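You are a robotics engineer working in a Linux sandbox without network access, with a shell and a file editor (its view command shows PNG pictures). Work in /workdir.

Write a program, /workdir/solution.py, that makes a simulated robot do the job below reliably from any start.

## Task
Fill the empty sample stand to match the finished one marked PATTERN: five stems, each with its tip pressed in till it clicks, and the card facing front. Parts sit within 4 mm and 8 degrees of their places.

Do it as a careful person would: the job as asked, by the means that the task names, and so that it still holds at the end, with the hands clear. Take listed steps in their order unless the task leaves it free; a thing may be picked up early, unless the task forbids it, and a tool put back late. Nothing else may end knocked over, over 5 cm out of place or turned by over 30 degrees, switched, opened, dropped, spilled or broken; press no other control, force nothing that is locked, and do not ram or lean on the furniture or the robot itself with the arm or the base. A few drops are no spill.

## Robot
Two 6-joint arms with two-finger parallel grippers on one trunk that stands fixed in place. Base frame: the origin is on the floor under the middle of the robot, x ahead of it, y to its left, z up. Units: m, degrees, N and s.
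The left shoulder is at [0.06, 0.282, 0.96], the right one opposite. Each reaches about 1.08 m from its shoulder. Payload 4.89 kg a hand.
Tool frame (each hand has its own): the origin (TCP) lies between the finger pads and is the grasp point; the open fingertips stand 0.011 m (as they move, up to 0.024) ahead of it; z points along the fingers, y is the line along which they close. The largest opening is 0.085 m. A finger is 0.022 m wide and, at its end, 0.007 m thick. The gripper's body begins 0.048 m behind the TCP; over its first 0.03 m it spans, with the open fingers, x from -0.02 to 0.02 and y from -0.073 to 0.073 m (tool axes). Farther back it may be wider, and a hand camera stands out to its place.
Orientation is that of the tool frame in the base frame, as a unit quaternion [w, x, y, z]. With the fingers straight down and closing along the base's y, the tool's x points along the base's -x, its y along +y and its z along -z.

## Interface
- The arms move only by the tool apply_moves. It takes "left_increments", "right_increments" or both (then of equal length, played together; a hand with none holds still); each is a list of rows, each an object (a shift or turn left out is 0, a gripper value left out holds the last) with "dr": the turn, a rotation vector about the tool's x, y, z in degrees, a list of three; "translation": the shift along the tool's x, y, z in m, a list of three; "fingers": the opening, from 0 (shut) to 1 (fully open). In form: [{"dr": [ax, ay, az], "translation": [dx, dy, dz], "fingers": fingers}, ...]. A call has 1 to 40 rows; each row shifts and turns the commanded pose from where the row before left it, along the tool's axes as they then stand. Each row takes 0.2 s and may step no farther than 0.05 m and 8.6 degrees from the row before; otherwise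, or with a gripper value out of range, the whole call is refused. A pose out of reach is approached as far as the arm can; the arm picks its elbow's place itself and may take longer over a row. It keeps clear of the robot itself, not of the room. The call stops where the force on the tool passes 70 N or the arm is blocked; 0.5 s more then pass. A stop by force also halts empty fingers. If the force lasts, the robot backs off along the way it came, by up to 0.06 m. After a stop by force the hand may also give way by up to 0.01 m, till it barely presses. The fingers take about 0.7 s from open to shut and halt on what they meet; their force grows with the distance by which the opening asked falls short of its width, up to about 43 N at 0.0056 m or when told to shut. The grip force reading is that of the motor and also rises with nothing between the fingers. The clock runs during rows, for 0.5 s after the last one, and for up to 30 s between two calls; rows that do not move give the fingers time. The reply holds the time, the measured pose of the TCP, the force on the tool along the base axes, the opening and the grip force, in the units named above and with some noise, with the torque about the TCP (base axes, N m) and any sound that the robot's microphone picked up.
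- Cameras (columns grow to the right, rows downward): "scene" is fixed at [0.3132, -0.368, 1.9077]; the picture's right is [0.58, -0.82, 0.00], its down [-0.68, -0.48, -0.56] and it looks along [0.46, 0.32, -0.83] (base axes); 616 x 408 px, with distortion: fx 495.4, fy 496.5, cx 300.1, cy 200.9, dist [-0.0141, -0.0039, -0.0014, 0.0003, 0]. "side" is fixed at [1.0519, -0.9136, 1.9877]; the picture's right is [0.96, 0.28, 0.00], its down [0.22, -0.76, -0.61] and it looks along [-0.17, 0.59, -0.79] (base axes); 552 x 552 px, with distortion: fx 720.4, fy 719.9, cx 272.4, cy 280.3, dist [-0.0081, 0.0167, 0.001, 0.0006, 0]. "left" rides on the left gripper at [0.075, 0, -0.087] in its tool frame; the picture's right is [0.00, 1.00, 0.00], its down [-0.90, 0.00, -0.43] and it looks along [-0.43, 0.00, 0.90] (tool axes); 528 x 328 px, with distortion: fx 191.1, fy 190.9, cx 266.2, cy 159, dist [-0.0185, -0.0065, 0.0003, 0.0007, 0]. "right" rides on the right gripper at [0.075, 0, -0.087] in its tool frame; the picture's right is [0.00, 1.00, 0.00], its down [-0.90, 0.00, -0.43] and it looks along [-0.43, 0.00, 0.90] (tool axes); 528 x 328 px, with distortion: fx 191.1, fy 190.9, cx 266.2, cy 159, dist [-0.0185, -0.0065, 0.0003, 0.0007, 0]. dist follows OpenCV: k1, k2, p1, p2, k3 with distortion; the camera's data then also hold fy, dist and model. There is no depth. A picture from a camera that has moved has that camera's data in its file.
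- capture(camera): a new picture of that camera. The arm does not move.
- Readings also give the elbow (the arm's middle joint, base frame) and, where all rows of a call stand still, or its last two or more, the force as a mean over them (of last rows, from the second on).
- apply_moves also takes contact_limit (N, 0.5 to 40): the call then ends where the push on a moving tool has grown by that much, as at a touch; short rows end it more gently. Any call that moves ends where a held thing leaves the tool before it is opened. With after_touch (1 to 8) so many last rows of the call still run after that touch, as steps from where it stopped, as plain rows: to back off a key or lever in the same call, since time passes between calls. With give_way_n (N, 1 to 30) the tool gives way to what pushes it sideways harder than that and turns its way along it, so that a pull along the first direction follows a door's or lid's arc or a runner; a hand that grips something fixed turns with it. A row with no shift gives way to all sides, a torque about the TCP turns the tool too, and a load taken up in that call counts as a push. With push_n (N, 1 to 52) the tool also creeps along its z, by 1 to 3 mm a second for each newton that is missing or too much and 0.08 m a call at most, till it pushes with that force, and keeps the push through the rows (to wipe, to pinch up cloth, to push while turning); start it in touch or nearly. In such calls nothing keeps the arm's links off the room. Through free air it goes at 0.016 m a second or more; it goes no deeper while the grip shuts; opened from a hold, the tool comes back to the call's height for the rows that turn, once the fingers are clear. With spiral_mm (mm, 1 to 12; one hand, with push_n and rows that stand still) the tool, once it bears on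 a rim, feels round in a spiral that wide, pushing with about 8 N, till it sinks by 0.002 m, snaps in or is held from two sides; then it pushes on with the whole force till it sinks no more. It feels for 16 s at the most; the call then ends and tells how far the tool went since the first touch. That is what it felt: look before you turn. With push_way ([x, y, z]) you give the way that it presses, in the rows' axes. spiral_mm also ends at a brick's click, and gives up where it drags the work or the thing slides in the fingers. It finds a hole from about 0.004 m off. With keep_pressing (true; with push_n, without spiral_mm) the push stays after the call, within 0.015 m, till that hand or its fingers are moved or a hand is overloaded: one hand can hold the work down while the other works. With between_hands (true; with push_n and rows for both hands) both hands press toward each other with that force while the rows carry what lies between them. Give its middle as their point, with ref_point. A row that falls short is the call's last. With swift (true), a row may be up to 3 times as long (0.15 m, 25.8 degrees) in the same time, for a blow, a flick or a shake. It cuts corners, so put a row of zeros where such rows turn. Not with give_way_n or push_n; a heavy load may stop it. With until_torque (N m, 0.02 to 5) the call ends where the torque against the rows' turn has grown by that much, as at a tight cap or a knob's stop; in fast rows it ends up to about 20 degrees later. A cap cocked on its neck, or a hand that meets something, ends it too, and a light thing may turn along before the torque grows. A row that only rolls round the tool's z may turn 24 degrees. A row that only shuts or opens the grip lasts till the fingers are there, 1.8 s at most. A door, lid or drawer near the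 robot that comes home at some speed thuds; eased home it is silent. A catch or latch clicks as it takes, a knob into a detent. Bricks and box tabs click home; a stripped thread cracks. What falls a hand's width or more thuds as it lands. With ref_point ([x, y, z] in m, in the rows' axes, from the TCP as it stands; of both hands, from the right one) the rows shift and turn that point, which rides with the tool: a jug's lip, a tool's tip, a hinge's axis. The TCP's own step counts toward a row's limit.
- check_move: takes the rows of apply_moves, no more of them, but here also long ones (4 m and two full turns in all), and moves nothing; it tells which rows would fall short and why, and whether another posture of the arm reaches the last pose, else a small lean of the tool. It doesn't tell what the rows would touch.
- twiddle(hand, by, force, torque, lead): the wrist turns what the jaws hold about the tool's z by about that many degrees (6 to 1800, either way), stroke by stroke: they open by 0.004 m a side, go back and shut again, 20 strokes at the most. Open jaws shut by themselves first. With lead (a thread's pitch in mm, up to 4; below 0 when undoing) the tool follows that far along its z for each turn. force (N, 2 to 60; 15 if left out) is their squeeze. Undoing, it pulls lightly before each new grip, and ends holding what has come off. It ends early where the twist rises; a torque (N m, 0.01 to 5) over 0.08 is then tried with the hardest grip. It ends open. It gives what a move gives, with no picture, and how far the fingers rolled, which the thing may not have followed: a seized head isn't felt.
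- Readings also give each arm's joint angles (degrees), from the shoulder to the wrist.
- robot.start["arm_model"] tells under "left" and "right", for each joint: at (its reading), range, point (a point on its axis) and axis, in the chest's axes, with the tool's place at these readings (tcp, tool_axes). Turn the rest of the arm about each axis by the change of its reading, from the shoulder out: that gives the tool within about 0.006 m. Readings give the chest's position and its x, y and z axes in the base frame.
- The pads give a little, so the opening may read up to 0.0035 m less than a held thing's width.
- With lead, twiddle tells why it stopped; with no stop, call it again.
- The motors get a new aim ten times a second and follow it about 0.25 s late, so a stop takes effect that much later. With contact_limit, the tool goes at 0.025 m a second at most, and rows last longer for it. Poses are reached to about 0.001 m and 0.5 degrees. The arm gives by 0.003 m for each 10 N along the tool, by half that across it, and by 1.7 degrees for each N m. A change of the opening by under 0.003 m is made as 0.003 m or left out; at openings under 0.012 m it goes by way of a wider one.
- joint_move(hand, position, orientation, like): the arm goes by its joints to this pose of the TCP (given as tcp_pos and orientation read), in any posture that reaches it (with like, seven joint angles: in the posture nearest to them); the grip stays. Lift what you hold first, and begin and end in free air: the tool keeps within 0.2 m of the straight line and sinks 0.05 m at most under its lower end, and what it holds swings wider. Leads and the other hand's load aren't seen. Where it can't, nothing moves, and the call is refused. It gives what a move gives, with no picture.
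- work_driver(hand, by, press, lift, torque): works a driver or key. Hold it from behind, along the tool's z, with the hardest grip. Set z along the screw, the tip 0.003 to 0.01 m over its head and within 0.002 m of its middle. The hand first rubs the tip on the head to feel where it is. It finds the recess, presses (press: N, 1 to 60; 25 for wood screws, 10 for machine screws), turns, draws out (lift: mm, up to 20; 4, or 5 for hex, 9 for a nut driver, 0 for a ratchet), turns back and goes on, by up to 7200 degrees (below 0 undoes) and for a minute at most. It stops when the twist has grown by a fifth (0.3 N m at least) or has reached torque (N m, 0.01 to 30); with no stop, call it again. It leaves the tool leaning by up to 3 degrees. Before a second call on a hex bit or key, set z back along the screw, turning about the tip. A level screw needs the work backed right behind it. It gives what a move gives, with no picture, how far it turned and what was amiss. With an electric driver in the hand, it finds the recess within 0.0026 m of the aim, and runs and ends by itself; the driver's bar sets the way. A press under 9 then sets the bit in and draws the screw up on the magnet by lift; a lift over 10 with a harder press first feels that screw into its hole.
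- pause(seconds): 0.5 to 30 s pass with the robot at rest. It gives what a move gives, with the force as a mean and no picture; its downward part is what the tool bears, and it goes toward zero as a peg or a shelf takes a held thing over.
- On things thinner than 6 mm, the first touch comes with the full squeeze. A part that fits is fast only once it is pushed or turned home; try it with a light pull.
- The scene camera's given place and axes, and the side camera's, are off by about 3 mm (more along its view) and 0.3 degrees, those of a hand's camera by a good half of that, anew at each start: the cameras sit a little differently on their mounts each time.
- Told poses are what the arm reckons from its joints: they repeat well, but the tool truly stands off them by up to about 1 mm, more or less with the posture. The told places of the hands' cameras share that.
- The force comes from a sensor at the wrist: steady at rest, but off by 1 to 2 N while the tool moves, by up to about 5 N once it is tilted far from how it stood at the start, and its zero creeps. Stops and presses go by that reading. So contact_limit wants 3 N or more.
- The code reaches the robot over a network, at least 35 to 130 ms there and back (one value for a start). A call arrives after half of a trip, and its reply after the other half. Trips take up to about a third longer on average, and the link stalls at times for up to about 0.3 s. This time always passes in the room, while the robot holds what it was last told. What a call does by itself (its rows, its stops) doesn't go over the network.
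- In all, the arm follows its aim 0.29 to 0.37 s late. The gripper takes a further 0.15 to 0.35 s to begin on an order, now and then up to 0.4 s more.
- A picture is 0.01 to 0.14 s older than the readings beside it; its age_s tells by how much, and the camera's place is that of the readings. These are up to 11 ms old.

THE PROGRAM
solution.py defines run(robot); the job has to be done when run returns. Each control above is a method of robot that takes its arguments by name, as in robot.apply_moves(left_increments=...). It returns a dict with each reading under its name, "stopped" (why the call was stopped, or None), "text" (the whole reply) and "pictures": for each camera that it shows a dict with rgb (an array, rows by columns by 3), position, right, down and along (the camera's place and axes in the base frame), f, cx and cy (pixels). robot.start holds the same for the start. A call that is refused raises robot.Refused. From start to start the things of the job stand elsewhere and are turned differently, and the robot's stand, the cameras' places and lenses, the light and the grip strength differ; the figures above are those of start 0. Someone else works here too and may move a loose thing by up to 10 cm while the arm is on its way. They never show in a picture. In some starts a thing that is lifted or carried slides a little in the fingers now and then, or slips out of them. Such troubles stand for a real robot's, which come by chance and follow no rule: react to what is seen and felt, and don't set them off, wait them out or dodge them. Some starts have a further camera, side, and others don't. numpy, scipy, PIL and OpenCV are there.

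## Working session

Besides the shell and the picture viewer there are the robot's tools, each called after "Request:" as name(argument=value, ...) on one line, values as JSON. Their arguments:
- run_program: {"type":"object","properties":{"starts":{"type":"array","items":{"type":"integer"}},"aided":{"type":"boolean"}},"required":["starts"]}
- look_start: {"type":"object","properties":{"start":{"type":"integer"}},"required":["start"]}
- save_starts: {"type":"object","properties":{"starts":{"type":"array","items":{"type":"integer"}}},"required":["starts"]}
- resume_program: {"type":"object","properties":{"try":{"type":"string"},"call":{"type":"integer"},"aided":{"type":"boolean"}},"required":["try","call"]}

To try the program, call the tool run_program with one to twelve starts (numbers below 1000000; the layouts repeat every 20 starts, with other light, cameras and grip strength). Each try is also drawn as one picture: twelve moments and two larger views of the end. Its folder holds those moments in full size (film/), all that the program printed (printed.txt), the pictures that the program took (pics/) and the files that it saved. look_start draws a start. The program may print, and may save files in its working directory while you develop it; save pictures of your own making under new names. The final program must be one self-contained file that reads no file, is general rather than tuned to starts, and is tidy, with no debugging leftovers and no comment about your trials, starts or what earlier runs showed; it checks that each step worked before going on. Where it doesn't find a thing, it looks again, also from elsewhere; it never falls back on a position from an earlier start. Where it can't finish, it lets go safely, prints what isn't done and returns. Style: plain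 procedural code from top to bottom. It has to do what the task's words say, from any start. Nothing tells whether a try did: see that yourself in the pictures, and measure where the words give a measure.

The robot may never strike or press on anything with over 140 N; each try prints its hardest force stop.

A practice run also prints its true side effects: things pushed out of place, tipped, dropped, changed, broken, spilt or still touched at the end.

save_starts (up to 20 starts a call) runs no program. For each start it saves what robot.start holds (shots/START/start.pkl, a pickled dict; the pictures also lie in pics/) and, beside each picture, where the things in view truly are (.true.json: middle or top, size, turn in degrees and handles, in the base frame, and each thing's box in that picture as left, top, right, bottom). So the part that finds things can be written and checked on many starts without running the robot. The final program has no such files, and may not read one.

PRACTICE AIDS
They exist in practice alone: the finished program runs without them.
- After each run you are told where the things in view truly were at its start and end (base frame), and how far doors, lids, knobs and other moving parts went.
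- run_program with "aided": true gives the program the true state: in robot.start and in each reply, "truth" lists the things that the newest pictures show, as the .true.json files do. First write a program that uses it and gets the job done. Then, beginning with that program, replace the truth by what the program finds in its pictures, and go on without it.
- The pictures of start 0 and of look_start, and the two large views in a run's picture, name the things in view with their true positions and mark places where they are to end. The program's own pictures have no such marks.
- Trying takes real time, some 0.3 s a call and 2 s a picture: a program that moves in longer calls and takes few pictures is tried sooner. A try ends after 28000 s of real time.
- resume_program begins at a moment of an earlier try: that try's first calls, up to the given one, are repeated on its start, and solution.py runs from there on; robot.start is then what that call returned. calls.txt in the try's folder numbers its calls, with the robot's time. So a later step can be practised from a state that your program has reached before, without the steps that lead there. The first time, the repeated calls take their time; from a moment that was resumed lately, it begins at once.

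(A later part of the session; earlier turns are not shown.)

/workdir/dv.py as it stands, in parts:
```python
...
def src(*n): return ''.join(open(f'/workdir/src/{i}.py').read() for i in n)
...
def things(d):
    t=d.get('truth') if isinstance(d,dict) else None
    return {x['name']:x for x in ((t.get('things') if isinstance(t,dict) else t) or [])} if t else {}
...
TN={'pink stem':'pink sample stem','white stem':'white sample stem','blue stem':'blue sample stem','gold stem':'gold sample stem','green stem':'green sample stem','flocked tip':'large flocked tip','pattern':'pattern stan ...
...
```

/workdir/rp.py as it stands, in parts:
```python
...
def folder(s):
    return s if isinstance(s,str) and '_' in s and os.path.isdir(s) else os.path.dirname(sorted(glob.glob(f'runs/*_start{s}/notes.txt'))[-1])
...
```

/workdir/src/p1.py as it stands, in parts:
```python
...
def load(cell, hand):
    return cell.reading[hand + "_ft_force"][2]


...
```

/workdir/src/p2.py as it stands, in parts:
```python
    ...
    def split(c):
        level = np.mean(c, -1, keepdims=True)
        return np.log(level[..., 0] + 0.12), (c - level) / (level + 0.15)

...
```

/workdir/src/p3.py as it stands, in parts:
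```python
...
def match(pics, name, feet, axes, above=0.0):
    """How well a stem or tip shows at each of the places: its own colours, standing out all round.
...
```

Request:
run_program(starts=[180,181,182,183,184,185,186,187,198,199], aided=true)

```text
start 180: the program ran to its end; ended at 1922 s after 822 calls; force stops 0; side effects: none; picture: runs/031_start180/film.png
truly, at the start (base frame, m): empty sample stand middle [0.857, -0.108, 0.765], turned -82.0 degrees; header card middle [0.906, -0.38, 0.808], turned -90.0 degrees; pink sample stem middle [0.748, 0.11, 0.784], turned -94.0 degrees; white sample stem middle [0.758, 0.248, 0.784], turned -94.0 degrees; blue sample stem middle [0.744, 0.064, 0.784], turned -94.0 degrees; gold sample stem middle [0.755, 0.202, 0.784], turned -94.0 degrees; green sample stem middle [0.751, 0.156, 0.784], turned -94.0 degrees; mascara brush middle [0.938, -0.151, 0.754], turned 152.0 degrees; silicone tip middle [0.759, -0.403, 0.756], turned -20.0 degrees; large flocked tip middle [0.828, -0.464, 0.775], turned 116.0 degrees; steel ball tip middle [0.831, -0.38, 0.771], turned -90.0 degrees; lip brush middle [0.769, -0.099, 0.754], turned -172.0 degrees; stem board middle [0.751, 0.156, 0.756], turned -94.0 degrees; pattern stand middle [0.901, 0.186, 0.803], turned -89.0 degrees; tip tray middle [0.795, 0.519, 0.757], turned 0.0 degrees; tip board middle [0.866, -0.38, 0.765], turned -90.0 degrees
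truly, at the end (base frame, m): empty sample stand middle [0.858, -0.108, 0.765], turned -84.0 degrees; header card middle [0.88, -0.104, 0.813], turned -83.0 degrees; pink sample stem middle [0.835, -0.026, 0.785], turned -130.0 degrees; white sample stem middle [0.84, -0.067, 0.785], turned -99.0 degrees; blue sample stem middle [0.843, -0.109, 0.785], turned -100.0 degrees; gold sample stem middle [0.849, -0.151, 0.785], turned -101.0 degrees; green sample stem middle [0.853, -0.193, 0.785], turned -121.0 degrees; mascara brush middle [0.835, -0.026, 0.824], turned -155.0 degrees; silicone tip middle [0.84, -0.067, 0.821], turned -159.0 degrees; large flocked tip middle [0.843, -0.109, 0.822], turned -107.0 degrees; steel ball tip middle [0.896, -0.297, 0.768], turned -15.0 degrees; lip brush middle [0.853, -0.193, 0.824], turned 162.0 degrees; tip tray middle [0.795, 0.519, 0.757], turned 0.0 degrees; mobile phone middle [0.8, 0.6, 0.754], turned -87.0 degrees
truly, parts that move: right press trigger slides from 0 (shut) to 3 (open) mm: -0 at the start, -0 to -0 on the way, -0 at the end; staking pin slides from 0 (shut) to 6 (open) mm: -0 at the start, -0 to -0 on the way, -0 at the end
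Setback: the flocked tip sticks in its board
Setback: the flocked tip slipped out of the fingers
Setback: the flocked tip sticks in its board
Setback: the flocked tip is no longer where it was
Setback: the fingers did not get hold of the lip brush
Setback: the flocked tip is no longer where it was
Not done: steel ball tip

start 181: the program ran to its end; ended at 1393 s after 628 calls; force stops 0; side effects: none; picture: runs/031_start181/film.png
truly, at the start (base frame, m): empty sample stand middle [0.9, -0.026, 0.765], turned -91.0 degrees; header card middle [0.907, -0.28, 0.808], turned -91.0 degrees; pink sample stem middle [0.76, 0.177, 0.784], turned -83.0 degrees; white sample stem middle [0.742, 0.315, 0.784], turned -83.0 degrees; blue sample stem middle [0.765, 0.131, 0.784], turned -83.0 degrees; gold sample stem middle [0.748, 0.269, 0.784], turned -83.0 degrees; green sample stem middle [0.754, 0.223, 0.784], turned -83.0 degrees; mascara brush middle [0.945, -0.347, 0.754], turned -42.0 degrees; silicone tip middle [0.835, -0.456, 0.756], turned -117.0 degrees; large flocked tip middle [0.832, -0.321, 0.774], turned -91.0 degrees; steel ball tip middle [0.832, -0.279, 0.771], turned -91.0 degrees; lip brush middle [0.813, -0.127, 0.754], turned -156.0 degrees; stem board middle [0.754, 0.223, 0.756], turned -83.0 degrees; pattern stand middle [0.893, 0.244, 0.803], turned -92.0 degrees
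truly, at the end (base frame, m): empty sample stand middle [0.9, -0.024, 0.765], turned -93.0 degrees; header card middle [0.925, -0.024, 0.813], turned -93.0 degrees; pink sample stem middle [0.89, 0.061, 0.785], turned -137.0 degrees; white sample stem middle [0.888, 0.019, 0.785], turned -101.0 degrees; blue sample stem middle [0.886, -0.023, 0.785], turned -101.0 degrees; gold sample stem middle [0.884, -0.065, 0.785], turned -102.0 degrees; green sample stem middle [0.881, -0.107, 0.785], turned -83.0 degrees; mascara brush middle [0.891, 0.061, 0.824], turned 64.0 degrees; silicone tip middle [0.888, 0.019, 0.821], turned -157.0 degrees; large flocked tip middle [0.886, -0.023, 0.822], turned 108.0 degrees; steel ball tip middle [0.884, -0.065, 0.819], turned -52.0 degrees; lip brush middle [0.881, -0.107, 0.824], turned -114.0 degrees; tip tray middle [0.795, 0.619, 0.757], turned 0.0 degrees
truly, parts that move: staking pin slides from 0 (shut) to 6 (open) mm: -0 at the start, -0 to -0 on the way, -0 at the end; right press trigger slides from 0 (shut) to 3 (open) mm: -0 at the start, -0 to -0 on the way, -0 at the end
Setback: the flocked tip sticks in its board
Setback: the flocked tip sticks in its board
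Setback: the flocked tip sticks in its board
The stand matches the pattern.

start 182: the program ran to its end; ended at 797 s after 416 calls; force stops 0; side effects: none; picture: runs/031_start182/film.png
truly, at the start (base frame, m): empty sample stand middle [0.699, -0.033, 0.765], turned -85.0 degrees; header card middle [0.706, -0.28, 0.808], turned -90.0 degrees; pink sample stem middle [0.553, 0.172, 0.784], turned -88.0 degrees; white sample stem middle [0.548, 0.311, 0.784], turned -88.0 degrees; blue sample stem middle [0.554, 0.126, 0.784], turned -88.0 degrees; gold sample stem middle [0.549, 0.264, 0.784], turned -88.0 degrees; green sample stem middle [0.551, 0.218, 0.784], turned -88.0 degrees; mascara brush middle [0.517, -0.076, 0.754], turned -149.0 degrees; silicone tip middle [0.631, -0.364, 0.773], turned -90.0 degrees; large flocked tip middle [0.631, -0.322, 0.774], turned -90.0 degrees; steel ball tip middle [0.631, -0.28, 0.771], turned -90.0 degrees; lip brush middle [0.686, -0.463, 0.754], turned -78.0 degrees; tip board middle [0.666, -0.28, 0.765], turned -90.0 degrees; stem board middle [0.551, 0.218, 0.756], turned -88.0 degrees; pattern stand middle [0.69, 0.247, 0.803], turned -90.0 degrees; finished wand middle [0.847, -0.231, 0.763], turned 88.0 degrees
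truly, at the end (base frame, m): empty sample stand middle [0.695, -0.033, 0.765], turned -85.0 degrees; header card middle [0.72, -0.03, 0.813], turned -85.0 degrees; pink sample stem middle [0.674, 0.05, 0.785], turned -138.0 degrees; white sample stem middle [0.677, 0.008, 0.785], turned -83.0 degrees; blue sample stem middle [0.681, -0.034, 0.785], turned -99.0 degrees; gold sample stem middle [0.685, -0.076, 0.785], turned -98.0 degrees; green sample stem middle [0.689, -0.118, 0.785], turned -83.0 degrees; mascara brush middle [0.674, 0.05, 0.824], turned -108.0 degrees; silicone tip middle [0.677, 0.008, 0.821], turned -40.0 degrees; large flocked tip middle [0.681, -0.034, 0.822], turned -40.0 degrees; steel ball tip middle [0.685, -0.076, 0.819], turned -40.0 degrees; lip brush middle [0.689, -0.118, 0.824], turned -118.0 degrees; tip tray middle [0.595, 0.619, 0.757], turned 0.0 degrees; mobile phone middle [0.6, 0.7, 0.754], turned -87.0 degrees; stem board middle [0.551, 0.218, 0.756], turned -88.0 degrees; tip board middle [0.665, -0.28, 0.765], turned -91.0 degrees
truly, parts that move: right press trigger slides from 0 (shut) to 3 (open) mm: -0 at the start, -0 to -0 on the way, -0 at the end; staking pin slides from 0 (shut) to 6 (open) mm: -0 at the start, -0 to -0 on the way, -0 at the end; middle press air lever turns from 90 (shut) to 0 (open) degrees: 0 at the start, 0 to 0 on the way, 0 at the end
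Setback: the fingers did not get hold of the lip brush
The stand matches the pattern.

start 183: the program ran to its end; ended at 800 s after 407 calls; force stops 0; side effects: none; picture: runs/031_start183/film.png
truly, at the start (base frame, m): empty sample stand middle [0.78, 0.044, 0.765], turned -89.0 degrees; header card middle [0.803, -0.208, 0.808], turned -86.0 degrees; pink sample stem middle [0.675, 0.247, 0.784], turned -93.0 degrees; white sample stem middle [0.682, 0.385, 0.784], turned -93.0 degrees; blue sample stem middle [0.672, 0.201, 0.784], turned -93.0 degrees; gold sample stem middle [0.679, 0.339, 0.784], turned -93.0 degrees; green sample stem middle [0.677, 0.293, 0.784], turned -93.0 degrees; mascara brush middle [0.673, -0.395, 0.754], turned -170.0 degrees; silicone tip middle [0.598, -0.371, 0.756], turned -123.0 degrees; large flocked tip middle [0.732, -0.255, 0.774], turned -86.0 degrees; steel ball tip middle [0.729, -0.213, 0.771], turned -86.0 degrees; lip brush middle [0.688, 0.146, 0.754], turned -85.0 degrees; stem board middle [0.677, 0.293, 0.756], turned -93.0 degrees; tip board middle [0.764, -0.211, 0.765], turned -86.0 degrees; pattern stand middle [0.795, 0.33, 0.803], turned -98.0 degrees
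truly, at the end (base frame, m): empty sample stand middle [0.778, 0.043, 0.765], turned -90.0 degrees; header card middle [0.8, 0.043, 0.813], turned -90.0 degrees; pink sample stem middle [0.764, 0.127, 0.785], turned -135.0 degrees; white sample stem middle [0.764, 0.085, 0.785], turned -107.0 degrees; blue sample stem middle [0.764, 0.043, 0.785], turned -109.0 degrees; gold sample stem middle [0.764, 0.001, 0.785], turned -107.0 degrees; green sample stem middle [0.764, -0.041, 0.785], turned -106.0 degrees; mascara brush middle [0.764, 0.127, 0.824], turned -161.0 degrees; silicone tip middle [0.764, 0.085, 0.821], turned -129.0 degrees; large flocked tip middle [0.764, 0.043, 0.822], turned -41.0 degrees; steel ball tip middle [0.764, 0.001, 0.819], turned -40.0 degrees; lip brush middle [0.764, -0.041, 0.824], turned -116.0 degrees; tip tray middle [0.695, 0.669, 0.757], turned 0.0 degrees; stem board middle [0.677, 0.293, 0.756], turned -93.0 degrees; flocked tip middle [0.738, 0.658, 0.757], turned -75.0 degrees; flocked tip middle [0.734, 0.667, 0.757], turned -81.0 degrees
truly, parts that move: right press trigger slides from 0 (shut) to 3 (open) mm: -0 at the start, -0 to -0 on the way, -0 at the end; staking pin slides from 0 (shut) to 6 (open) mm: -0 at the start, -0 to -0 on the way, -0 at the end
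The stand matches the pattern.

start 184: the program ran to its end; ended at 916 s after 444 calls; force stops 0; side effects: none; picture: runs/031_start184/film.png
truly, at the start (base frame, m): empty sample stand middle [0.876, 0.028, 0.765], turned -93.0 degrees; header card middle [0.906, -0.23, 0.808], turned -90.0 degrees; pink sample stem middle [0.771, 0.25, 0.784], turned -91.0 degrees; white sample stem middle [0.774, 0.389, 0.784], turned -91.0 degrees; blue sample stem middle [0.77, 0.204, 0.784], turned -91.0 degrees; gold sample stem middle [0.773, 0.343, 0.784], turned -91.0 degrees; green sample stem middle [0.772, 0.297, 0.784], turned -91.0 degrees; mascara brush middle [0.931, -0.12, 0.754], turned -178.0 degrees; silicone tip middle [0.836, -0.441, 0.756], turned -50.0 degrees; large flocked tip middle [0.831, -0.272, 0.774], turned -90.0 degrees; steel ball tip middle [0.831, -0.23, 0.771], turned -90.0 degrees; lip brush middle [0.723, -0.122, 0.754], turned -159.0 degrees; tip board middle [0.866, -0.23, 0.765], turned -90.0 degrees; stem board middle [0.772, 0.297, 0.756], turned -91.0 degrees; flocked tip middle [0.787, 0.653, 0.757], turned -111.0 degrees; flocked tip middle [0.781, 0.673, 0.757], turned -70.0 degrees
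truly, at the end (base frame, m): empty sample stand middle [0.878, 0.028, 0.765], turned -94.0 degrees; header card middle [0.9, 0.025, 0.813], turned -94.0 degrees; pink sample stem middle [0.871, 0.112, 0.785], turned -139.0 degrees; white sample stem middle [0.868, 0.071, 0.785], turned -110.0 degrees; blue sample stem middle [0.865, 0.028, 0.785], turned -110.0 degrees; gold sample stem middle [0.862, -0.014, 0.785], turned -109.0 degrees; green sample stem middle [0.858, -0.055, 0.785], turned -109.0 degrees; mascara brush middle [0.871, 0.112, 0.824], turned -161.0 degrees; silicone tip middle [0.868, 0.071, 0.821], turned -117.0 degrees; large flocked tip middle [0.865, 0.028, 0.822], turned -49.0 degrees; steel ball tip middle [0.862, -0.014, 0.819], turned -50.0 degrees; lip brush middle [0.858, -0.055, 0.824], turned -162.0 degrees; flocked tip middle [0.787, 0.653, 0.757], turned -111.0 degrees
truly, parts that move: staking pin slides from 0 (shut) to 6 (open) mm: -0 at the start, -0 to -0 on the way, -0 at the end; right press trigger slides from 0 (shut) to 3 (open) mm: -0 at the start, -0 to -0 on the way, -0 at the end
The stand matches the pattern.

start 185: the program ran to its end; ended at 738 s after 369 calls; force stops 0; side effects: none; picture: runs/031_start185/film.png
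truly, at the start (base frame, m): empty sample stand middle [0.866, -0.124, 0.765], turned -86.0 degrees; header card middle [0.906, -0.38, 0.808], turned -90.0 degrees; pink sample stem middle [0.764, 0.067, 0.784], turned -76.0 degrees; white sample stem middle [0.73, 0.201, 0.784], turned -76.0 degrees; blue sample stem middle [0.775, 0.022, 0.784], turned -76.0 degrees; gold sample stem middle [0.741, 0.157, 0.784], turned -76.0 degrees; green sample stem middle [0.752, 0.112, 0.784], turned -76.0 degrees; mascara brush middle [0.922, -0.56, 0.754], turned -98.0 degrees; silicone tip middle [0.714, -0.433, 0.756], turned 129.0 degrees; large flocked tip middle [0.831, -0.422, 0.774], turned -90.0 degrees; steel ball tip middle [0.831, -0.38, 0.771], turned -90.0 degrees; lip brush middle [0.722, -0.32, 0.754], turned 119.0 degrees; stem board middle [0.752, 0.112, 0.756], turned -76.0 degrees; tip board middle [0.866, -0.38, 0.765], turned -90.0 degrees; flocked tip middle [0.764, 0.529, 0.757], turned -67.0 degrees; flocked tip middle [0.781, 0.523, 0.757], turned -70.0 degrees
truly, at the end (base frame, m): empty sample stand middle [0.868, -0.124, 0.765], turned -85.0 degrees; header card middle [0.893, -0.121, 0.813], turned -85.0 degrees; pink sample stem middle [0.847, -0.041, 0.785], turned -115.0 degrees; white sample stem middle [0.851, -0.083, 0.785], turned -84.0 degrees; blue sample stem middle [0.854, -0.125, 0.785], turned -24.0 degrees; gold sample stem middle [0.857, -0.167, 0.785], turned -86.0 degrees; green sample stem middle [0.861, -0.209, 0.785], turned -85.0 degrees; mascara brush middle [0.847, -0.041, 0.824], turned -160.0 degrees; silicone tip middle [0.851, -0.083, 0.821], turned -121.0 degrees; large flocked tip middle [0.854, -0.125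, 0.822], turned -41.0 degrees; steel ball tip middle [0.857, -0.167, 0.819], turned -41.0 degrees; lip brush middle [0.861, -0.208, 0.824], turned -109.0 degrees; tip tray middle [0.795, 0.519, 0.757], turned 0.0 degrees; mobile phone middle [0.8, 0.6, 0.754], turned -87.0 degrees
truly, parts that move: right press trigger slides from 0 (shut) to 3 (open) mm: -0 at the start, -0 to -0 on the way, -0 at the end; staking pin slides from 0 (shut) to 6 (open) mm: -0 at the start, -0 to -0 on the way, -0 at the end
The stand matches the pattern.

start 186: the program ran to its end; ended at 778 s after 395 calls; force stops 0; side effects: none; picture: runs/031_start186/film.png
truly, at the start (base frame, m): empty sample stand middle [0.862, 0.038, 0.765], turned -97.0 degrees; header card middle [0.906, -0.23, 0.808], turned -90.0 degrees; pink sample stem middle [0.781, 0.249, 0.784], turned -90.0 degrees; white sample stem middle [0.781, 0.387, 0.784], turned -90.0 degrees; blue sample stem middle [0.781, 0.202, 0.784], turned -90.0 degrees; gold sample stem middle [0.781, 0.341, 0.784], turned -90.0 degrees; green sample stem middle [0.781, 0.295, 0.784], turned -90.0 degrees; mascara brush middle [0.749, -0.29, 0.754], turned -149.0 degrees; silicone tip middle [0.831, -0.314, 0.773], turned -90.0 degrees; large flocked tip middle [0.831, -0.272, 0.774], turned -90.0 degrees; steel ball tip middle [0.831, -0.23, 0.771], turned -90.0 degrees; lip brush middle [0.749, -0.139, 0.754], turned 114.0 degrees; stem board middle [0.781, 0.295, 0.756], turned -90.0 degrees; pattern stand middle [0.895, 0.337, 0.803], turned -99.0 degrees; tip tray middle [0.795, 0.669, 0.757], turned 0.0 degrees; applicator wand middle [1.009, 0.486, 0.763], turned 179.0 degrees
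truly, at the end (base frame, m): empty sample stand middle [0.862, 0.039, 0.765], turned -97.0 degrees; header card middle [0.882, 0.036, 0.813], turned -97.0 degrees; pink sample stem middle [0.859, 0.125, 0.785], turned -142.0 degrees; white sample stem middle [0.854, 0.082, 0.785], turned -112.0 degrees; blue sample stem middle [0.848, 0.041, 0.785], turned -113.0 degrees; gold sample stem middle [0.843, -0.001, 0.785], turned -112.0 degrees; green sample stem middle [0.838, -0.042, 0.785], turned -112.0 degrees; mascara brush middle [0.859, 0.125, 0.824], turned -120.0 degrees; silicone tip middle [0.854, 0.082, 0.821], turned -52.0 degrees; large flocked tip middle [0.848, 0.041, 0.822], turned -52.0 degrees; steel ball tip middle [0.843, -0.001, 0.819], turned -52.0 degrees; lip brush middle [0.838, -0.042, 0.824], turned -104.0 degrees
truly, parts that move: right press trigger slides from 0 (shut) to 3 (open) mm: -0 at the start, -0 to -0 on the way, -0 at the end; staking pin slides from 0 (shut) to 6 (open) mm: -0 at the start, -0 to -0 on the way, -0 at the end
Setback: the fingers did not get hold of the lip brush
The stand matches the pattern.

start 187: the program ran to its end; ended at 845 s after 426 calls; force stops 0; side effects: none; picture: runs/031_start187/film.png
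truly, at the start (base frame, m): empty sample stand middle [0.662, 0.104, 0.765], turned -90.0 degrees; header card middle [0.706, -0.18, 0.808], turned -90.0 degrees; pink sample stem middle [0.565, 0.296, 0.784], turned -90.0 degrees; white sample stem middle [0.565, 0.435, 0.784], turned -90.0 degrees; blue sample stem middle [0.565, 0.25, 0.784], turned -90.0 degrees; gold sample stem middle [0.565, 0.389, 0.784], turned -90.0 degrees; green sample stem middle [0.565, 0.342, 0.784], turned -90.0 degrees; mascara brush middle [0.607, -0.06, 0.754], turned 154.0 degrees; silicone tip middle [0.706, -0.372, 0.756], turned -125.0 degrees; large flocked tip middle [0.631, -0.222, 0.774], turned -90.0 degrees; steel ball tip middle [0.631, -0.18, 0.771], turned -90.0 degrees; lip brush middle [0.571, -0.291, 0.754], turned -88.0 degrees; pattern stand middle [0.688, 0.367, 0.803], turned -81.0 degrees; stem board middle [0.565, 0.342, 0.756], turned -90.0 degrees; tip board middle [0.666, -0.18, 0.765], turned -90.0 degrees; staking pin middle [0.835, 0.239, 0.796], slid to -0.0 (shut 0.0, open 0.006)
truly, at the end (base frame, m): empty sample stand middle [0.658, 0.107, 0.765], turned -90.0 degrees; header card middle [0.683, 0.107, 0.813], turned -90.0 degrees; pink sample stem middle [0.644, 0.191, 0.785], turned -135.0 degrees; white sample stem middle [0.644, 0.149, 0.785], turned -105.0 degrees; blue sample stem middle [0.644, 0.107, 0.785], turned 101.0 degrees; gold sample stem middle [0.644, 0.065, 0.785], turned -105.0 degrees; green sample stem middle [0.644, 0.023, 0.785], turned -105.0 degrees; mascara brush middle [0.644, 0.191, 0.824], turned 162.0 degrees; silicone tip middle [0.644, 0.149, 0.821], turned -158.0 degrees; large flocked tip middle [0.644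, 0.107, 0.822], turned -45.0 degrees; steel ball tip middle [0.644, 0.065, 0.819], turned -20.0 degrees; lip brush middle [0.644, 0.023, 0.824], turned -158.0 degrees; stem board middle [0.565, 0.342, 0.756], turned -90.0 degrees; flocked tip middle [0.544, 0.728, 0.757], turned -6.0 degrees; tip tray middle [0.595, 0.719, 0.757], turned 0.0 degrees; pattern stand middle [0.688, 0.367, 0.803], turned -81.0 degrees
truly, parts that move: staking pin slides from 0 (shut) to 6 (open) mm: -0 at the start, -0 to -0 on the way, -0 at the end; right press trigger slides from 0 (shut) to 3 (open) mm: -0 at the start, -0 to -0 on the way, -0 at the end
Setback: the blue stem slipped out of the fingers
The stand matches the pattern.

start 198: the program ran to its end; ended at 922 s after 453 calls; force stops 0; side effects: none; picture: runs/031_start198/film.png
truly, at the start (base frame, m): empty sample stand middle [0.853, -0.114, 0.765], turned -103.0 degrees; header card middle [0.902, -0.37, 0.808], turned -90.0 degrees; pink sample stem middle [0.763, 0.098, 0.784], turned -92.0 degrees; white sample stem middle [0.768, 0.236, 0.784], turned -92.0 degrees; blue sample stem middle [0.761, 0.052, 0.784], turned -92.0 degrees; gold sample stem middle [0.766, 0.19, 0.784], turned -92.0 degrees; green sample stem middle [0.764, 0.144, 0.784], turned -92.0 degrees; mascara brush middle [0.948, -0.347, 0.754], turned 167.0 degrees; silicone tip middle [0.778, -0.442, 0.756], turned -90.0 degrees; large flocked tip middle [0.827, -0.413, 0.774], turned -90.0 degrees; steel ball tip middle [0.827, -0.371, 0.771], turned -90.0 degrees; lip brush middle [0.765, -0.086, 0.754], turned -28.0 degrees; stem board middle [0.764, 0.144, 0.756], turned -92.0 degrees; tip board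 middle [0.862, -0.37, 0.765], turned -90.0 degrees
truly, at the end (base frame, m): empty sample stand middle [0.852, -0.114, 0.765], turned -104.0 degrees; header card middle [0.874, -0.12, 0.813], turned -104.0 degrees; pink sample stem middle [0.86, -0.03, 0.785], turned -150.0 degrees; white sample stem middle [0.85, -0.07, 0.785], turned -121.0 degrees; blue sample stem middle [0.839, -0.111, 0.785], turned -121.0 degrees; gold sample stem middle [0.829, -0.152, 0.785], turned -121.0 degrees; green sample stem middle [0.818, -0.192, 0.785], turned -121.0 degrees; mascara brush middle [0.86, -0.03, 0.824], turned 162.0 degrees; silicone tip middle [0.85, -0.07, 0.821], turned -172.0 degrees; large flocked tip middle [0.839, -0.111, 0.822], turned -59.0 degrees; steel ball tip middle [0.829, -0.152, 0.819], turned -59.0 degrees; lip brush middle [0.818, -0.192, 0.824], turned -125.0 degrees; tip tray middle [0.795, 0.519, 0.757], turned 0.0 degrees; mobile phone middle [0.8, 0.6, 0.754], turned -87.0 degrees
truly, parts that move: right press trigger slides from 0 (shut) to 3 (open) mm: -0 at the start, -0 to -0 on the way, -0 at the end; staking pin slides from 0 (shut) to 6 (open) mm: -0 at the start, -0 to -0 on the way, -0 at the end
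The stand matches the pattern.

start 199: the program ran to its end; ended at 882 s after 444 calls; force stops 0; side effects: none; picture: runs/031_start199/film.png
truly, at the start (base frame, m): empty sample stand middle [0.791, -0.074, 0.765], turned -96.0 degrees; header card middle [0.798, -0.325, 0.808], turned -92.0 degrees; pink sample stem middle [0.666, 0.129, 0.784], turned -79.0 degrees; white sample stem middle [0.64, 0.265, 0.784], turned -79.0 degrees; blue sample stem middle [0.674, 0.084, 0.784], turned -79.0 degrees; gold sample stem middle [0.649, 0.22, 0.784], turned -79.0 degrees; green sample stem middle [0.657, 0.175, 0.784], turned -79.0 degrees; mascara brush middle [0.662, -0.251, 0.754], turned -143.0 degrees; silicone tip middle [0.72, -0.407, 0.773], turned -92.0 degrees; large flocked tip middle [0.722, -0.365, 0.774], turned -92.0 degrees; steel ball tip middle [0.723, -0.323, 0.771], turned -92.0 degrees; lip brush middle [0.844, -0.238, 0.754], turned -6.0 degrees; tip board middle [0.758, -0.324, 0.765], turned -92.0 degrees; stem board middle [0.657, 0.175, 0.756], turned -79.0 degrees; finished wand middle [0.947, -0.347, 0.763], turned 96.0 degrees; finished wand middle [0.947, -0.314, 0.763], turned 92.0 degrees
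truly, at the end (base frame, m): empty sample stand middle [0.79, -0.074, 0.765], turned -97.0 degrees; header card middle [0.813, -0.077, 0.813], turned -97.0 degrees; pink sample stem middle [0.786, 0.011, 0.785], turned -132.0 degrees; white sample stem middle [0.781, -0.03, 0.785], turned -101.0 degrees; blue sample stem middle [0.776, -0.072, 0.785], turned -98.0 degrees; gold sample stem middle [0.771, -0.114, 0.785], turned -95.0 degrees; green sample stem middle [0.766, -0.155, 0.785], turned -100.0 degrees; mascara brush middle [0.786, 0.011, 0.824], turned -120.0 degrees; silicone tip middle [0.781, -0.03, 0.821], turned -54.0 degrees; large flocked tip middle [0.776, -0.072, 0.822], turned -54.0 degrees; steel ball tip middle [0.771, -0.114, 0.819], turned -54.0 degrees; lip brush middle [0.766, -0.155, 0.824], turned 151.0 degrees; tip tray middle [0.695, 0.569, 0.757], turned 0.0 degrees; mobile phone middle [0.7, 0.65, 0.754], turned -87.0 degrees; tip board middle [0.758, -0.324, 0.765], turned -92.0 degrees
truly, parts that move: right press trigger slides from 0 (shut) to 3 (open) mm: -0 at the start, -0 to -0 on the way, -0 at the end; staking pin slides from 0 (shut) to 6 (open) mm: -0 at the start, -0 to -0 on the way, -0 at the end
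Setback: the mascara brush is no longer where it was
The stand matches the pattern.
```

```bash
cd /workdir; python3 ev.py 031 180 181 182 186 187; grep -v " spot \| found \|standing\| card \|held\|goal\|press\|peck\|lower" runs/031_start180/notes.txt | awk '$1>215' | cut -c1-170 | head -90
```

```text
180
   170 JUMP mascara brush [ 0.938 -0.151  0.755]->[ 0.938 -0.151  0.765] tilt 92
   171 JUMP mascara brush [ 0.938 -0.151  0.765]->[ 0.937 -0.151  0.78 ] tilt 92
   172 JUMP mascara brush [ 0.937 -0.151  0.78 ]->[ 0.756 -0.221  0.806] tilt 92
   173 JUMP mascara brush [ 0.756 -0.221  0.806]->[ 0.756 -0.221  0.755] tilt 92
   271 JUMP card [ 0.904 -0.382  0.808]->[ 0.91  -0.385  0.81 ] tilt 5
   271 JUMP steel ball tip [ 0.829 -0.379  0.771]->[ 0.833 -0.379  0.777] tilt 3
   272 JUMP steel ball tip [ 0.833 -0.379  0.777]->[ 0.834 -0.379  0.771] tilt 1
   273 SETBACK the flocked tip sticks in its board
   372 JUMP steel ball tip [ 0.833 -0.382  0.771]->[ 0.834 -0.383  0.778] tilt 4
   373 JUMP steel ball tip [ 0.834 -0.383  0.778]->[ 0.834 -0.383  0.787] tilt 9
   373 JUMP tip board [ 0.868 -0.386  0.769]->[ 0.867 -0.388  0.775] tilt 10
   374 JUMP card [ 0.913 -0.396  0.81 ]->[ 0.889 -0.37   0.808] tilt 2
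   374 JUMP steel ball tip [ 0.834 -0.383  0.787]->[ 0.896 -0.296  0.768] tilt 79
   374 JUMP tip board [ 0.867 -0.388  0.775]->[ 0.852 -0.358  0.765] tilt 0
   374 SETBACK the flocked tip slipped out of the fingers
   374 fell flocked tip [ 0.819 -0.467  0.791]->[ 0.791 -0.427  0.774] tilt 7
   475 SETBACK the flocked tip sticks in its board
   475 fell flocked tip [ 0.791 -0.429  0.775]->[ 0.85  -0.426  0.769] tilt 91
   501 SETBACK the flocked tip is no longer where it was
   535 JUMP lip brush [ 0.769 -0.099  0.754]->[ 0.728 -0.011  0.754] tilt 87
   538 SETBACK the fingers did not get hold of the lip brush
   597 SETBACK the flocked tip is no longer where it was
   822 END real 953.1 cpu 133.9 sim 1922.2
181
   250 SETBACK the flocked tip sticks in its board
   335 JUMP tip board [ 0.868 -0.281  0.765]->[ 0.868 -0.282  0.771] tilt 6
   336 JUMP tip board [ 0.868 -0.282  0.771]->[ 0.868 -0.281  0.765] tilt 0
   337 SETBACK the flocked tip sticks in its board
   370 SETBACK the flocked tip sticks in its board
   628 END real 727.4 cpu 83.4 sim 1392.5
182
   279 JUMP lip brush [ 0.686 -0.463  0.754]->[ 0.644 -0.51   0.754] tilt 87
   282 SETBACK the fingers did not get hold of the lip brush
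   416 END real 455.0 cpu 42.0 sim 796.5
186
   294 JUMP lip brush [ 0.749 -0.139  0.754]->[ 0.719 -0.09   0.754] tilt 87
   297 SETBACK the fingers did not get hold of the lip brush
   360 JUMP tip board [ 0.866 -0.231  0.765]->[ 0.859 -0.231  0.765] tilt 0
   395 END real 434.2 cpu 39.7 sim 778.0
187
   105 SETBACK the blue stem slipped out of the fingers
   105 fell blue stem [0.565 0.25  0.809]->[0.626 0.108 0.781] tilt 71
   426 END real 499.4 cpu 47.6 sim 844.8
216 sight silicone tip 1.5 [0.209 -0.873 0.000]
219 pick silicone tip right False 0.337
220 width 10.8
221 lift 0.400
233 fits 3 [[sil 1.4]] silicone tip [0.755 -0.220 0.756] [0.657 -0.714 -0.242] None
235 sight silicone tip 1.4 [-0.995 -0.937 -0.000]
238 pick silicone tip right False 0.179
239 width 10.4
240 lift -0.300
266 sight flocked tip 0.353 [-0.000 0.500 0.000]
269 pick flocked tip right False 0.744
270 width 9.7
271 lift -2.6
273 SETBACK the flocked tip sticks in its board
291 suspects [[1.1 0.750 0.109] [1.1 0.747 0.064] [1.0 0.753 0.154] [0.990 0.825 -0.463] [0.927 0.757 0.201] [0.912 0.759 0.252]]
298 fits 3 [[flo 0.783]] flocked tip [0.777 0.082 0.755] [0.171 -0.985 -0.017] None
304 fits 3 [[flo 0.782]] flocked tip [0.775 0.068 0.755] [0.240 0.971 -0.017] None
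310 fits 3 [[flo 0.598]] flocked tip [0.775 0.134 0.767] [0.227 0.974 -0.017] None
317 fits 3 [[flo 0.997]] flocked tip [0.825 -0.463 0.774] [0.000 0.000 1.0] 4
340 suspects [[1.2 0.825 -0.463] [0.936 0.703 0.096] [0.919 0.703 0.075] [0.916 0.778 0.079] [0.897 0.720 0.166] [0.895 0.721 0.183]]
346 fits 3 [[flo 0.676]] flocked tip [0.718 0.085 0.755] [-0.087 -0.996 -0.017] None
352 fits 3 [[flo 0.883]] flocked tip [0.716 0.061 0.755] [0.063 -0.998 -0.017] None
358 fits 3 [[flo 0.927]] flocked tip [0.773 0.063 0.755] [0.027 -0.999 -0.017] None
364 fits 3 [[flo 0.605]] flocked tip [0.725 0.184 0.755] [0.160 0.987 -0.017] None
367 sight flocked tip 0.525 [0.027 -2.5 0.000]
370 pick flocked tip right False -0.056
371 width 9.7
372 lift -1.4
374 SETBACK the flocked tip slipped out of the fingers
392 suspects [[1.2 0.791 -0.428] [0.985 0.889 -0.306] [0.984 0.771 -0.450] [0.944 0.789 -0.431] [0.884 0.934 -0.273] [0.877 0.934 0.084]]
398 fits 3 [[flo 1.2] [ste 0.944]] flocked tip [0.791 -0.428 0.774] [0.000 0.000 1.0] 4
398 fits 3 [[ste 0.573]] steel ball tip [0.771 -0.426 0.754] [0.262 0.938 0.225] None
404 fits 3 [[ste 0.811]] steel ball tip [0.903 -0.318 0.768] [0.086 0.971 0.225] None
410 fits 3 [[ste 0.510]] steel ball tip [0.779 -0.447 0.768] [-0.860 0.458 0.225] None
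414 fits 2 [[ste 0.656]] steel ball tip [0.914 -0.262 0.757] [0.681 -0.496 0.538] None
420 fits 2 [[ste 0.728]] steel ball tip [0.953 0.088 0.774] [0.027 -0.974 0.225] None
441 suspects [[0.941 0.703 0.096] [0.939 0.703 0.075] [0.915 0.960 0.069] [0.894 0.718 0.144] [0.879 0.702 0.160] [0.861 0.717 0.117]]
447 fits 3 [[ste 0.562]] steel ball tip [0.718 0.081 0.754] [-0.151 0.963 0.225] None
453 fits 3 [[ste 1.000]] steel ball tip [0.717 0.056 0.754] [-0.248 -0.942 0.225] None
458 fits 2 [[ste 0.614]] steel ball tip [0.957 0.092 0.768] [0.134 -0.985 -0.111] None
465 fits 3 [[ste 0.496]] steel ball tip [0.720 0.124 0.754] [-0.294 -0.929 0.225] None
468 sight flocked tip 0.400 [-0.000 -1.000 0.000]
471 pick flocked tip right False -0.156
472 width 10.1
473 lift -3.5
475 SETBACK the flocked tip sticks in its board
493 suspects [[1.5 0.847 -0.428] [0.900 0.967 0.099] [0.823 0.963 0.058] [0.640 0.910 -0.275] [0.632 0.933 0.084] [0.558 0.900 -0.297]]
499 fits 3 [[flo 1.6]] flocked tip [0.848 -0.426 0.772] [-0.871 -0.491 0.003] None
501 sight flocked tip 0.435 [-7.0 6.6 0.000]
501 SETBACK the flocked tip is no longer where it was
519 suspects [[1.3 0.847 -0.428] [0.765 0.960 0.061] [0.614 0.933 0.084] [0.539 0.912 0.288] [0.518 0.964 0.310] [0.495 0.910 -0.275]]
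525 fits 3 [[flo 1.4]] flocked tip [0.849 -0.426 0.769] [-0.871 -0.490 -0.017] None
528 sight steel ball tip 0.812 [-5.8 3.6 -0.000]
530 sight steel ball tip 0.726 [5.4 7.9 -0.000]
533 sight lip brush 1.6 [-0.517 -1.7 0.000]
536 pick lip brush right False 0.273
537 width 0.000
538 SETBACK the fingers did not get hold of the lip brush
556 suspects [[1.4 0.723 -0.003] [0.382 0.717 0.045] [0.305 0.913 0.286] [0.305 0.933 0.084] [0.250 0.772 0.261] [0.235 0.768 0.210]]
562 fits 3 [[lip 1.7]] lip brush [0.727 -0.010 0.754] [-0.242 0.969 0.052] None
564 sight lip brush 1.7 [-0.528 -0.762 0.000]
567 pick lip brush right False 0.173
568 width 7.2
569 lift -1.3
597 sight flocked tip 0.448 [-9.0 4.7 0.000]
597 SETBACK the flocked tip is no longer where it was
615 suspects [[1.2 0.849 -0.426] [0.756 0.960 0.061] [0.604 0.933 0.084] [0.570 0.913 0.286] [0.521 0.910 -0.275] [0.514 0.900 -0.302]]
621 fits 3 [[flo 1.2]] flocked tip [0.849 -0.425 0.772] [-0.875 -0.484 0.012] None
623 sight flocked tip 1.8 [-0.209 -0.523 -0.000]
626 pick flocked tip right False 0.237
627 width 9.7
628 lift -0.100
640 fits 3 [[flo 1.1]] flocked tip [0.758 -0.225 0.755] [-0.711 -0.703 -0.017] None
642 sight flocked tip 1.6 [0.004 1.8 -0.000]
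645 pick flocked tip right False -0.487
646 width 9.7
647 lift -0.400
727 width 2.1
728 lift -0.800
822 END real 953.1 cpu 133.9 sim 1922.2
```

```bash
cd /workdir; cat > t46.py <<'E'
from rp import *
from scipy.spatial.transform import Rotation as Ro
import re
rows=[]
for r in sys.argv[1:]:
  for d in sorted(glob.glob(f'runs/{r}_start*')):
    L=pickle.load(open(d+'/log.pkl','rb')); N=open(d+'/notes.txt').read().split('\n')
    for a,b,c in zip(N,N[1:],N[2:]):
        m=re.match(r'(\d+) pick (.*) (left|right) ',a)
        if not m or 'stem' in m[2] or m[2]=='card' or ' lift ' not in c: continue
        i,n,h=int(b.split()[0]),m[2],m[3]; T={}
        for j in range(i): T.update(things(L[j][2]))
        t=T[TN.get(n,n)]
        if t['tilt']>15: continue
        q=L[i][2][h+'_orientation']; R=Ro.from_quat([*q[1:],q[0]]).as_matrix(); y=R[:,1]; x=np.cross(y,[0,0,1])
        F=lambda k:np.array(L[k][2][h+'_ft_force']); Q=lambda k:np.array(L[k][2][h+'_wrist_torque']); B=np.array([x,y,[0,0,1]])
        off=(np.array(t['centre'])-L[i][2][h+'_tcp_pos'])@y*1000
        t2=things(L[i][2]).get(TN.get(n,n),t)
        rows.append((n[:3],float(c.split()[2]),'%s:%d off %.1f tilt %d>%d close %s lift %s tq %s'%(d[-3:],i,off,t['tilt'],t2['tilt'],np.round(B@(F(i)-F(i-1)),1),np.round(B@(F(i+1)-F(i-1)),1),np.round(B@(Q(i)-Q(i-1)),2))))
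for n in sorted({r[0] for r in rows}):
    S=sorted(r for r in rows if r[0]==n); print(n,len(S))
    for r in S[:(16 if n=='flo' else 3)]: print('  ',r[1],r[2])
E
python3 t46.py 027 028 030 031
```

```text
Traceback (most recent call last):
  File "/workdir/t46.py", line 7, in <module>
    L=pickle.load(open(d+'/log.pkl','rb')); N=open(d+'/notes.txt').read().split('\n')
                  ~~~~^^^^^^^^^^^^^^^^^^^
FileNotFoundError: [Errno 2] No such file or directory: 'runs/027_start149/log.pkl'
```

```bash
cd /workdir; sed -i "s|for d in sorted(glob.glob(f'runs/{r}_start\*')):|for d in sorted(map(os.path.dirname,glob.glob(f'runs/{r}_start*/log.pkl'))):|" t46.py; python3 t46.py 026 027 028 030 031
```

```text
flo 35
   -4.8 181:334 off 2.1 tilt 1>1 close [-0.4  1.  -0.5] lift [ 0.3  0.1 -5.5] tq [ 0.04 -0.13  0.  ]
   -3.5 180:472 off 0.6 tilt 1>1 close [0.2 0.7 0.1] lift [ 0.4  0.9 -3.5] tq [-0.    0.01 -0.03]
   -3.4 181:247 off 2.6 tilt 0>0 close [-2.3  0.3  1.7] lift [-0.6 -0.7 -4.2] tq [-0.07 -0.04 -0.1 ]
   -3.2 181:367 off -1.4 tilt 1>0 close [ 0.2 -0.8  0.1] lift [ 1.3  0.9 -3.1] tq [-0.05 -0.06 -0.01]
   -2.6 180:270 off -0.6 tilt 5>1 close [-1.2 -0.2 -0.2] lift [-0.5 -0.4 -2.6] tq [-0.01  0.01  0.09]
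   -1.4 180:371 off 2.4 tilt 1>1 close [0.5 0.8 0.6] lift [-3.1 -0.1 -1.8] tq [ 0.03 -0.01 -0.01]
   -1.0 183:256 off 1.4 tilt 0>2 close [ 0.3 -0.   0.1] lift [ 0.1 -0.2 -0.9] tq [0.01 0.03 0.  ]
   -1.0 184:225 off -0.3 tilt 0>0 close [0.1 0.  0. ] lift [ 0.2  0.4 -1.3] tq [-0.    0.02  0.01]
   -0.9 130:193 off 2.2 tilt 0>3 close [-0.   1.2  0. ] lift [-0.5 -0.2 -1. ] tq [0.06 0.   0.04]
   -0.8 185:236 off 0.9 tilt 0>2 close [ 0.  -0.1  0.6] lift [ 0.4  0.2 -0.6] tq [-0.    0.01  0.  ]
   -0.8 187:291 off 1.8 tilt 0>3 close [0.2 2.  0.1] lift [ 0.   0.5 -1.2] tq [-0.01 -0.02 -0.03]
   -0.8 199:261 off -0.5 tilt 0>2 close [0.1 0.1 0.1] lift [ 0.7 -0.2 -1.3] tq [-0.01  0.    0.  ]
   -0.7 160:359 off 0.0 tilt 5>1 close [-0.1 -2.2  1.5] lift [-0.2 -0.3 -0.9] tq [-0.03 -0.13 -0.01]
   -0.6 128:301 off -0.1 tilt 0>0 close [0.1 0.1 0.4] lift [-0.2 -0.1 -0.3] tq [-0.02  0.03 -0.02]
   -0.6 143:235 off 1.2 tilt 0>3 close [-0.1  0.4  0. ] lift [-0.1  0.6 -1. ] tq [-0.03 -0.01 -0.04]
   -0.6 178:289 off 0.3 tilt 0>0 close [-0.   0.3  0. ] lift [-0.1  0.1 -0.4] tq [ 0.   -0.   -0.02]
sil 7
   -1.2 182:190 off 0.6 tilt 0>3 close [ 0.4  0.2 -0.3] lift [ 0.3  0.  -0.8] tq [-0.02  0.03 -0.04]
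   -0.7 199:229 off -0.9 tilt 0>7 close [ 0.2  0.2 -0.1] lift [ 0.1 -0.7 -0.6] tq [-0.01  0.01 -0.01]
   -0.3 139:289 off -0.6 tilt 0>3 close [0. 0. 0.] lift [ 0.3  0.1 -0.3] tq [ 0.    0.01 -0.01]
ste 29
   -1.1 181:431 off 0.5 tilt 0>3 close [-0.1  0.8  0.9] lift [-0.7  0.8 -0.4] tq [-0.13  0.01 -0.1 ]
   -1.0 142:289 off -0.5 tilt 0>3 close [-0.1  0.4  0.1] lift [ 0.3  0.4 -0.9] tq [-0.01 -0.02 -0.02]
   -1.0 179:387 off 0.0 tilt 0>0 close [-0.2  0.4  0.5] lift [-0.  -0.5 -0.3] tq [-0.03  0.01 -0.03]
```

```bash
cd /workdir; cat > t47.py <<'E'
from rp import *
from scipy.spatial.transform import Rotation as Ro
G={}; exec(src('p1'),G)
for a in sys.argv[1:]:
    s,i=a.split(':'); i=int(i); L=pickle.load(open(folder(s)+'/log.pkl','rb')); T={}; h='right'; print(a)
    for j in range(i+4):
        T.update(things(L[j][2]))
        if j>=i-1 and L[j][0]!='capture':
            r=L[j][2]; q=r[h+'_orientation']; R=Ro.from_quat([*q[1:],q[0]]).as_matrix(); t=T['large flocked tip']; b=T['tip board']; p=np.array(r[h+'_tcp_pos'])+R[:,2]*0.017
            print('  ',j,'az %.0f tilt %.0f'%(G['bearing'](R[:,2]),np.degrees(np.arccos(-R[2,2]))),np.round((p-t['centre'])*1000,1),'tip',t['centre'],t['tilt'],t.get('turn_deg',t.get('yaw')),'board',b['centre'],b['tilt'],'F',r[h+'_ft_force'],'w %.1f'%(r[h+'_opening']*1000),r[h+'_gripper_force'])
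print(t)
E
grep -n "pick flocked" runs/031_start181/notes.txt; python3 t47.py 181:247 181:334 181:367 181:400 180:270 184:225 185:236
```

```text
93:246 pick flocked tip right False 0.344
115:333 pick flocked tip right False 0.344
131:366 pick flocked tip right False -0.156
147:399 pick flocked tip right False 0.144
181:247
   246 az -0 tilt 40 [-0.3 -2.7  4.3] tip [0.832, -0.321, 0.774] 0 -91.0 board [0.867, -0.28, 0.765] 0 F [-1.0, 0.5, -0.1] w 24.0 0.0
   247 az -0 tilt 40 [0.9 0.4 3.2] tip [0.831, -0.324, 0.775] 0 -113.0 board [0.867, -0.279, 0.765] 0 F [-3.3, 0.8, 1.6] w 9.5 34.9
   248 az -0 tilt 40 [0.8 0.4 4. ] tip [0.831, -0.324, 0.783] 2 -113.0 board [0.868, -0.28, 0.77] 5 F [-1.6, -0.2, -4.3] w 9.5 34.7
   249 az 0 tilt 40 [1.1 0.1 3.3] tip [0.831, -0.324, 0.775] 1 -113.0 board [0.868, -0.279, 0.765] 0 F [-1.8, 0.5, -3.1] w 9.5 34.9
   250 az 0 tilt 40 [0.1 0.1 3.4] tip [0.832, -0.324, 0.775] 1 -114.0 board [0.868, -0.279, 0.765] 0 F [-1.4, 1.2, -0.3] w 22.0 0.1
181:334
   333 az -0 tilt 40 [ 1.2 -2.3  3.3] tip [0.831, -0.324, 0.775] 1 -113.0 board [0.868, -0.279, 0.765] 0 F [-1.1, 0.5, -0.6] w 23.5 0.2
   334 az -0 tilt 40 [ 0.2 -0.   3.3] tip [0.832, -0.326, 0.775] 1 -113.0 board [0.868, -0.281, 0.765] 0 F [-1.5, 1.5, -1.1] w 9.5 34.6
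   335 az -0 tilt 40 [ 0.5 -0.1  3.9] tip [0.832, -0.326, 0.784] 1 -113.0 board [0.868, -0.282, 0.771] 6 F [-0.8, 0.6, -6.1] w 9.5 35.0
   336 az -0 tilt 40 [0.5 0.6 3.6] tip [0.832, -0.326, 0.775] 0 -113.0 board [0.868, -0.281, 0.765] 0 F [-1.0, -0.3, -3.7] w 9.5 35.2
   337 az -0 tilt 40 [ 0.5 -0.4  3.7] tip [0.832, -0.325, 0.775] 2 -111.0 board [0.868, -0.281, 0.765] 0 F [-1.0, 0.0, -1.5] w 22.0 0.0
181:367
   366 az 0 tilt 40 [2.6 1.6 2.8] tip [0.832, -0.326, 0.775] 1 -113.0 board [0.868, -0.281, 0.765] 0 F [-1.7, -0.1, -1.6] w 23.5 0.0
   367 az -0 tilt 40 [2.8 0.4 2.9] tip [0.832, -0.325, 0.775] 0 -113.0 board [0.868, -0.28, 0.765] 0 F [-1.5, -0.9, -1.5] w 9.5 34.7
   368 az 0 tilt 40 [2.8 0.1 3.2] tip [0.832, -0.324, 0.784] 2 -112.0 board [0.868, -0.28, 0.77] 6 F [-0.4, 0.8, -4.7] w 9.5 34.4
   369 az -0 tilt 40 [ 2.7 -0.4  3.4] tip [0.832, -0.324, 0.775] 1 -111.0 board [0.87, -0.282, 0.765] 0 F [-2.3, 1.6, -1.4] w 9.5 35.0
   370 az -0 tilt 40 [ 1.6 -2.4  4.5] tip [0.833, -0.322, 0.774] 0 61.0 board [0.87, -0.282, 0.765] 0 F [-1.7, 0.8, -2.4] w 22.5 0.1
181:400
   399 az 0 tilt 40 [-0.6 -2.5  4.1] tip [0.833, -0.322, 0.774] 0 61.0 board [0.87, -0.282, 0.765] 0 F [0.0, 0.9, -1.7] w 23.5 0.1
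   400 az 0 tilt 40 [-0.6 -0.2  3.1] tip [0.833, -0.324, 0.775] 2 65.0 board [0.87, -0.283, 0.765] 0 F [0.3, 2.3, -1.1] w 9.5 35.1
   401 az 0 tilt 40 [-0.2 -0.4  2.2] tip [0.833, -0.324, 0.786] 2 65.0 board [0.87, -0.283, 0.765] 0 F [-0.4, 1.1, -1.7] w 9.5 34.1
   402 az 0 tilt 40 [-0.2 -0.3  2.9] tip [0.833, -0.324, 0.8] 2 65.0 board [0.87, -0.283, 0.765] 0 F [-1.7, 0.3, -1.5] w 9.5 34.8
   403 az 42 tilt 40 [-0.2 -0.3  3.4] tip [0.887, -0.023, 0.873] 1 108.0 board [0.87, -0.283, 0.765] 0 F [-0.4, -0.1, -1.2] w 9.5 34.4
180:270
   269 az -0 tilt 40 [2.1 0.4 3.7] tip [0.828, -0.464, 0.775] 5 116.0 board [0.866, -0.38, 0.765] 0 F [1.5, -2.0, 0.5] w 23.9 0.0
   270 az -0 tilt 40 [6.8 0.6 3.5] tip [0.823, -0.464, 0.775] 1 115.0 board [0.864, -0.38, 0.765] 0 F [0.3, -2.2, 0.3] w 9.7 25.6
   271 az -0 tilt 40 [7.6 0.2 7.1] tip [0.823, -0.464, 0.781] 4 113.0 board [0.867, -0.382, 0.769] 3 F [1.0, -2.4, -2.1] w 9.7 25.1
   272 az -0 tilt 40 [8.8 0.1 6.3] tip [0.822, -0.464, 0.774] 1 112.0 board [0.868, -0.383, 0.765] 0 F [2.1, -2.3, 3.2] w 9.7 26.2
   273 az -1 tilt 40 [7.7 0.1 5.2] tip [0.823, -0.464, 0.774] 0 102.0 board [0.868, -0.383, 0.765] 0 F [1.1, -2.5, 0.3] w 22.4 0.0
184:225
   224 az -0 tilt 40 [-1.2  0.3  4.8] tip [0.831, -0.272, 0.774] 0 -90.0 board [0.866, -0.23, 0.765] 0 F [0.2, -0.1, 0.7] w 23.5 0.1
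   225 az -0 tilt 40 [-1.2  0.3  4.8] tip [0.831, -0.272, 0.774] 0 -90.0 board [0.866, -0.23, 0.765] 0 F [0.3, -0.1, 0.7] w 9.5 40.0
   226 az -0 tilt 40 [-1.1  0.6  4.6] tip [0.831, -0.272, 0.784] 0 -90.0 board [0.866, -0.23, 0.765] 0 F [0.4, 0.3, -0.6] w 9.5 41.1
   227 az -0 tilt 40 [-1.2  0.5  4.5] tip [0.831, -0.272, 0.799] 0 -90.0 board [0.866, -0.23, 0.765] 0 F [0.5, 0.7, -0.7] w 9.5 41.2
   228 az 40 tilt 40 [-0.5 -0.7  4.8] tip [0.864, 0.031, 0.872] 0 -49.0 board [0.866, -0.23, 0.765] 0 F [-0.4, -0.2, -0.4] w 9.5 40.8
185:236
   235 az -1 tilt 40 [-0.2 -0.9  4.4] tip [0.831, -0.422, 0.774] 0 -90.0 board [0.866, -0.38, 0.765] 0 F [0.2, 0.9, -0.4] w 24.0 0.2
   236 az -1 tilt 40 [-0.2  0.1  4.5] tip [0.831, -0.423, 0.774] 2 -90.0 board [0.866, -0.38, 0.765] 0 F [0.2, 0.8, 0.2] w 10.4 39.9
   237 az -1 tilt 40 [-0.3  0.   3.5] tip [0.831, -0.423, 0.784] 2 -90.0 board [0.866, -0.38, 0.765] 0 F [0.6, 1.1, -1.0] w 10.4 39.5
   238 az -1 tilt 40 [-0.4  0.3  3.8] tip [0.831, -0.423, 0.799] 2 -90.0 board [0.866, -0.38, 0.765] 0 F [0.6, 0.8, -0.5] w 10.4 39.3
   239 az 49 tilt 40 [-0.4  0.1  3.7] tip [0.859, -0.124, 0.872] 1 -40.0 board [0.866, -0.38, 0.765] 0 F [-1.7, 1.9, 0.6] w 9.6 39.9
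{'name': 'large flocked tip', 'centre': [0.859, -0.124, 0.872], 'size': [0.01, 0.01, 0.032], 'yaw': -40.0, 'tilt': 1, 'foot_top_z': [0.856, 0.888]}
```

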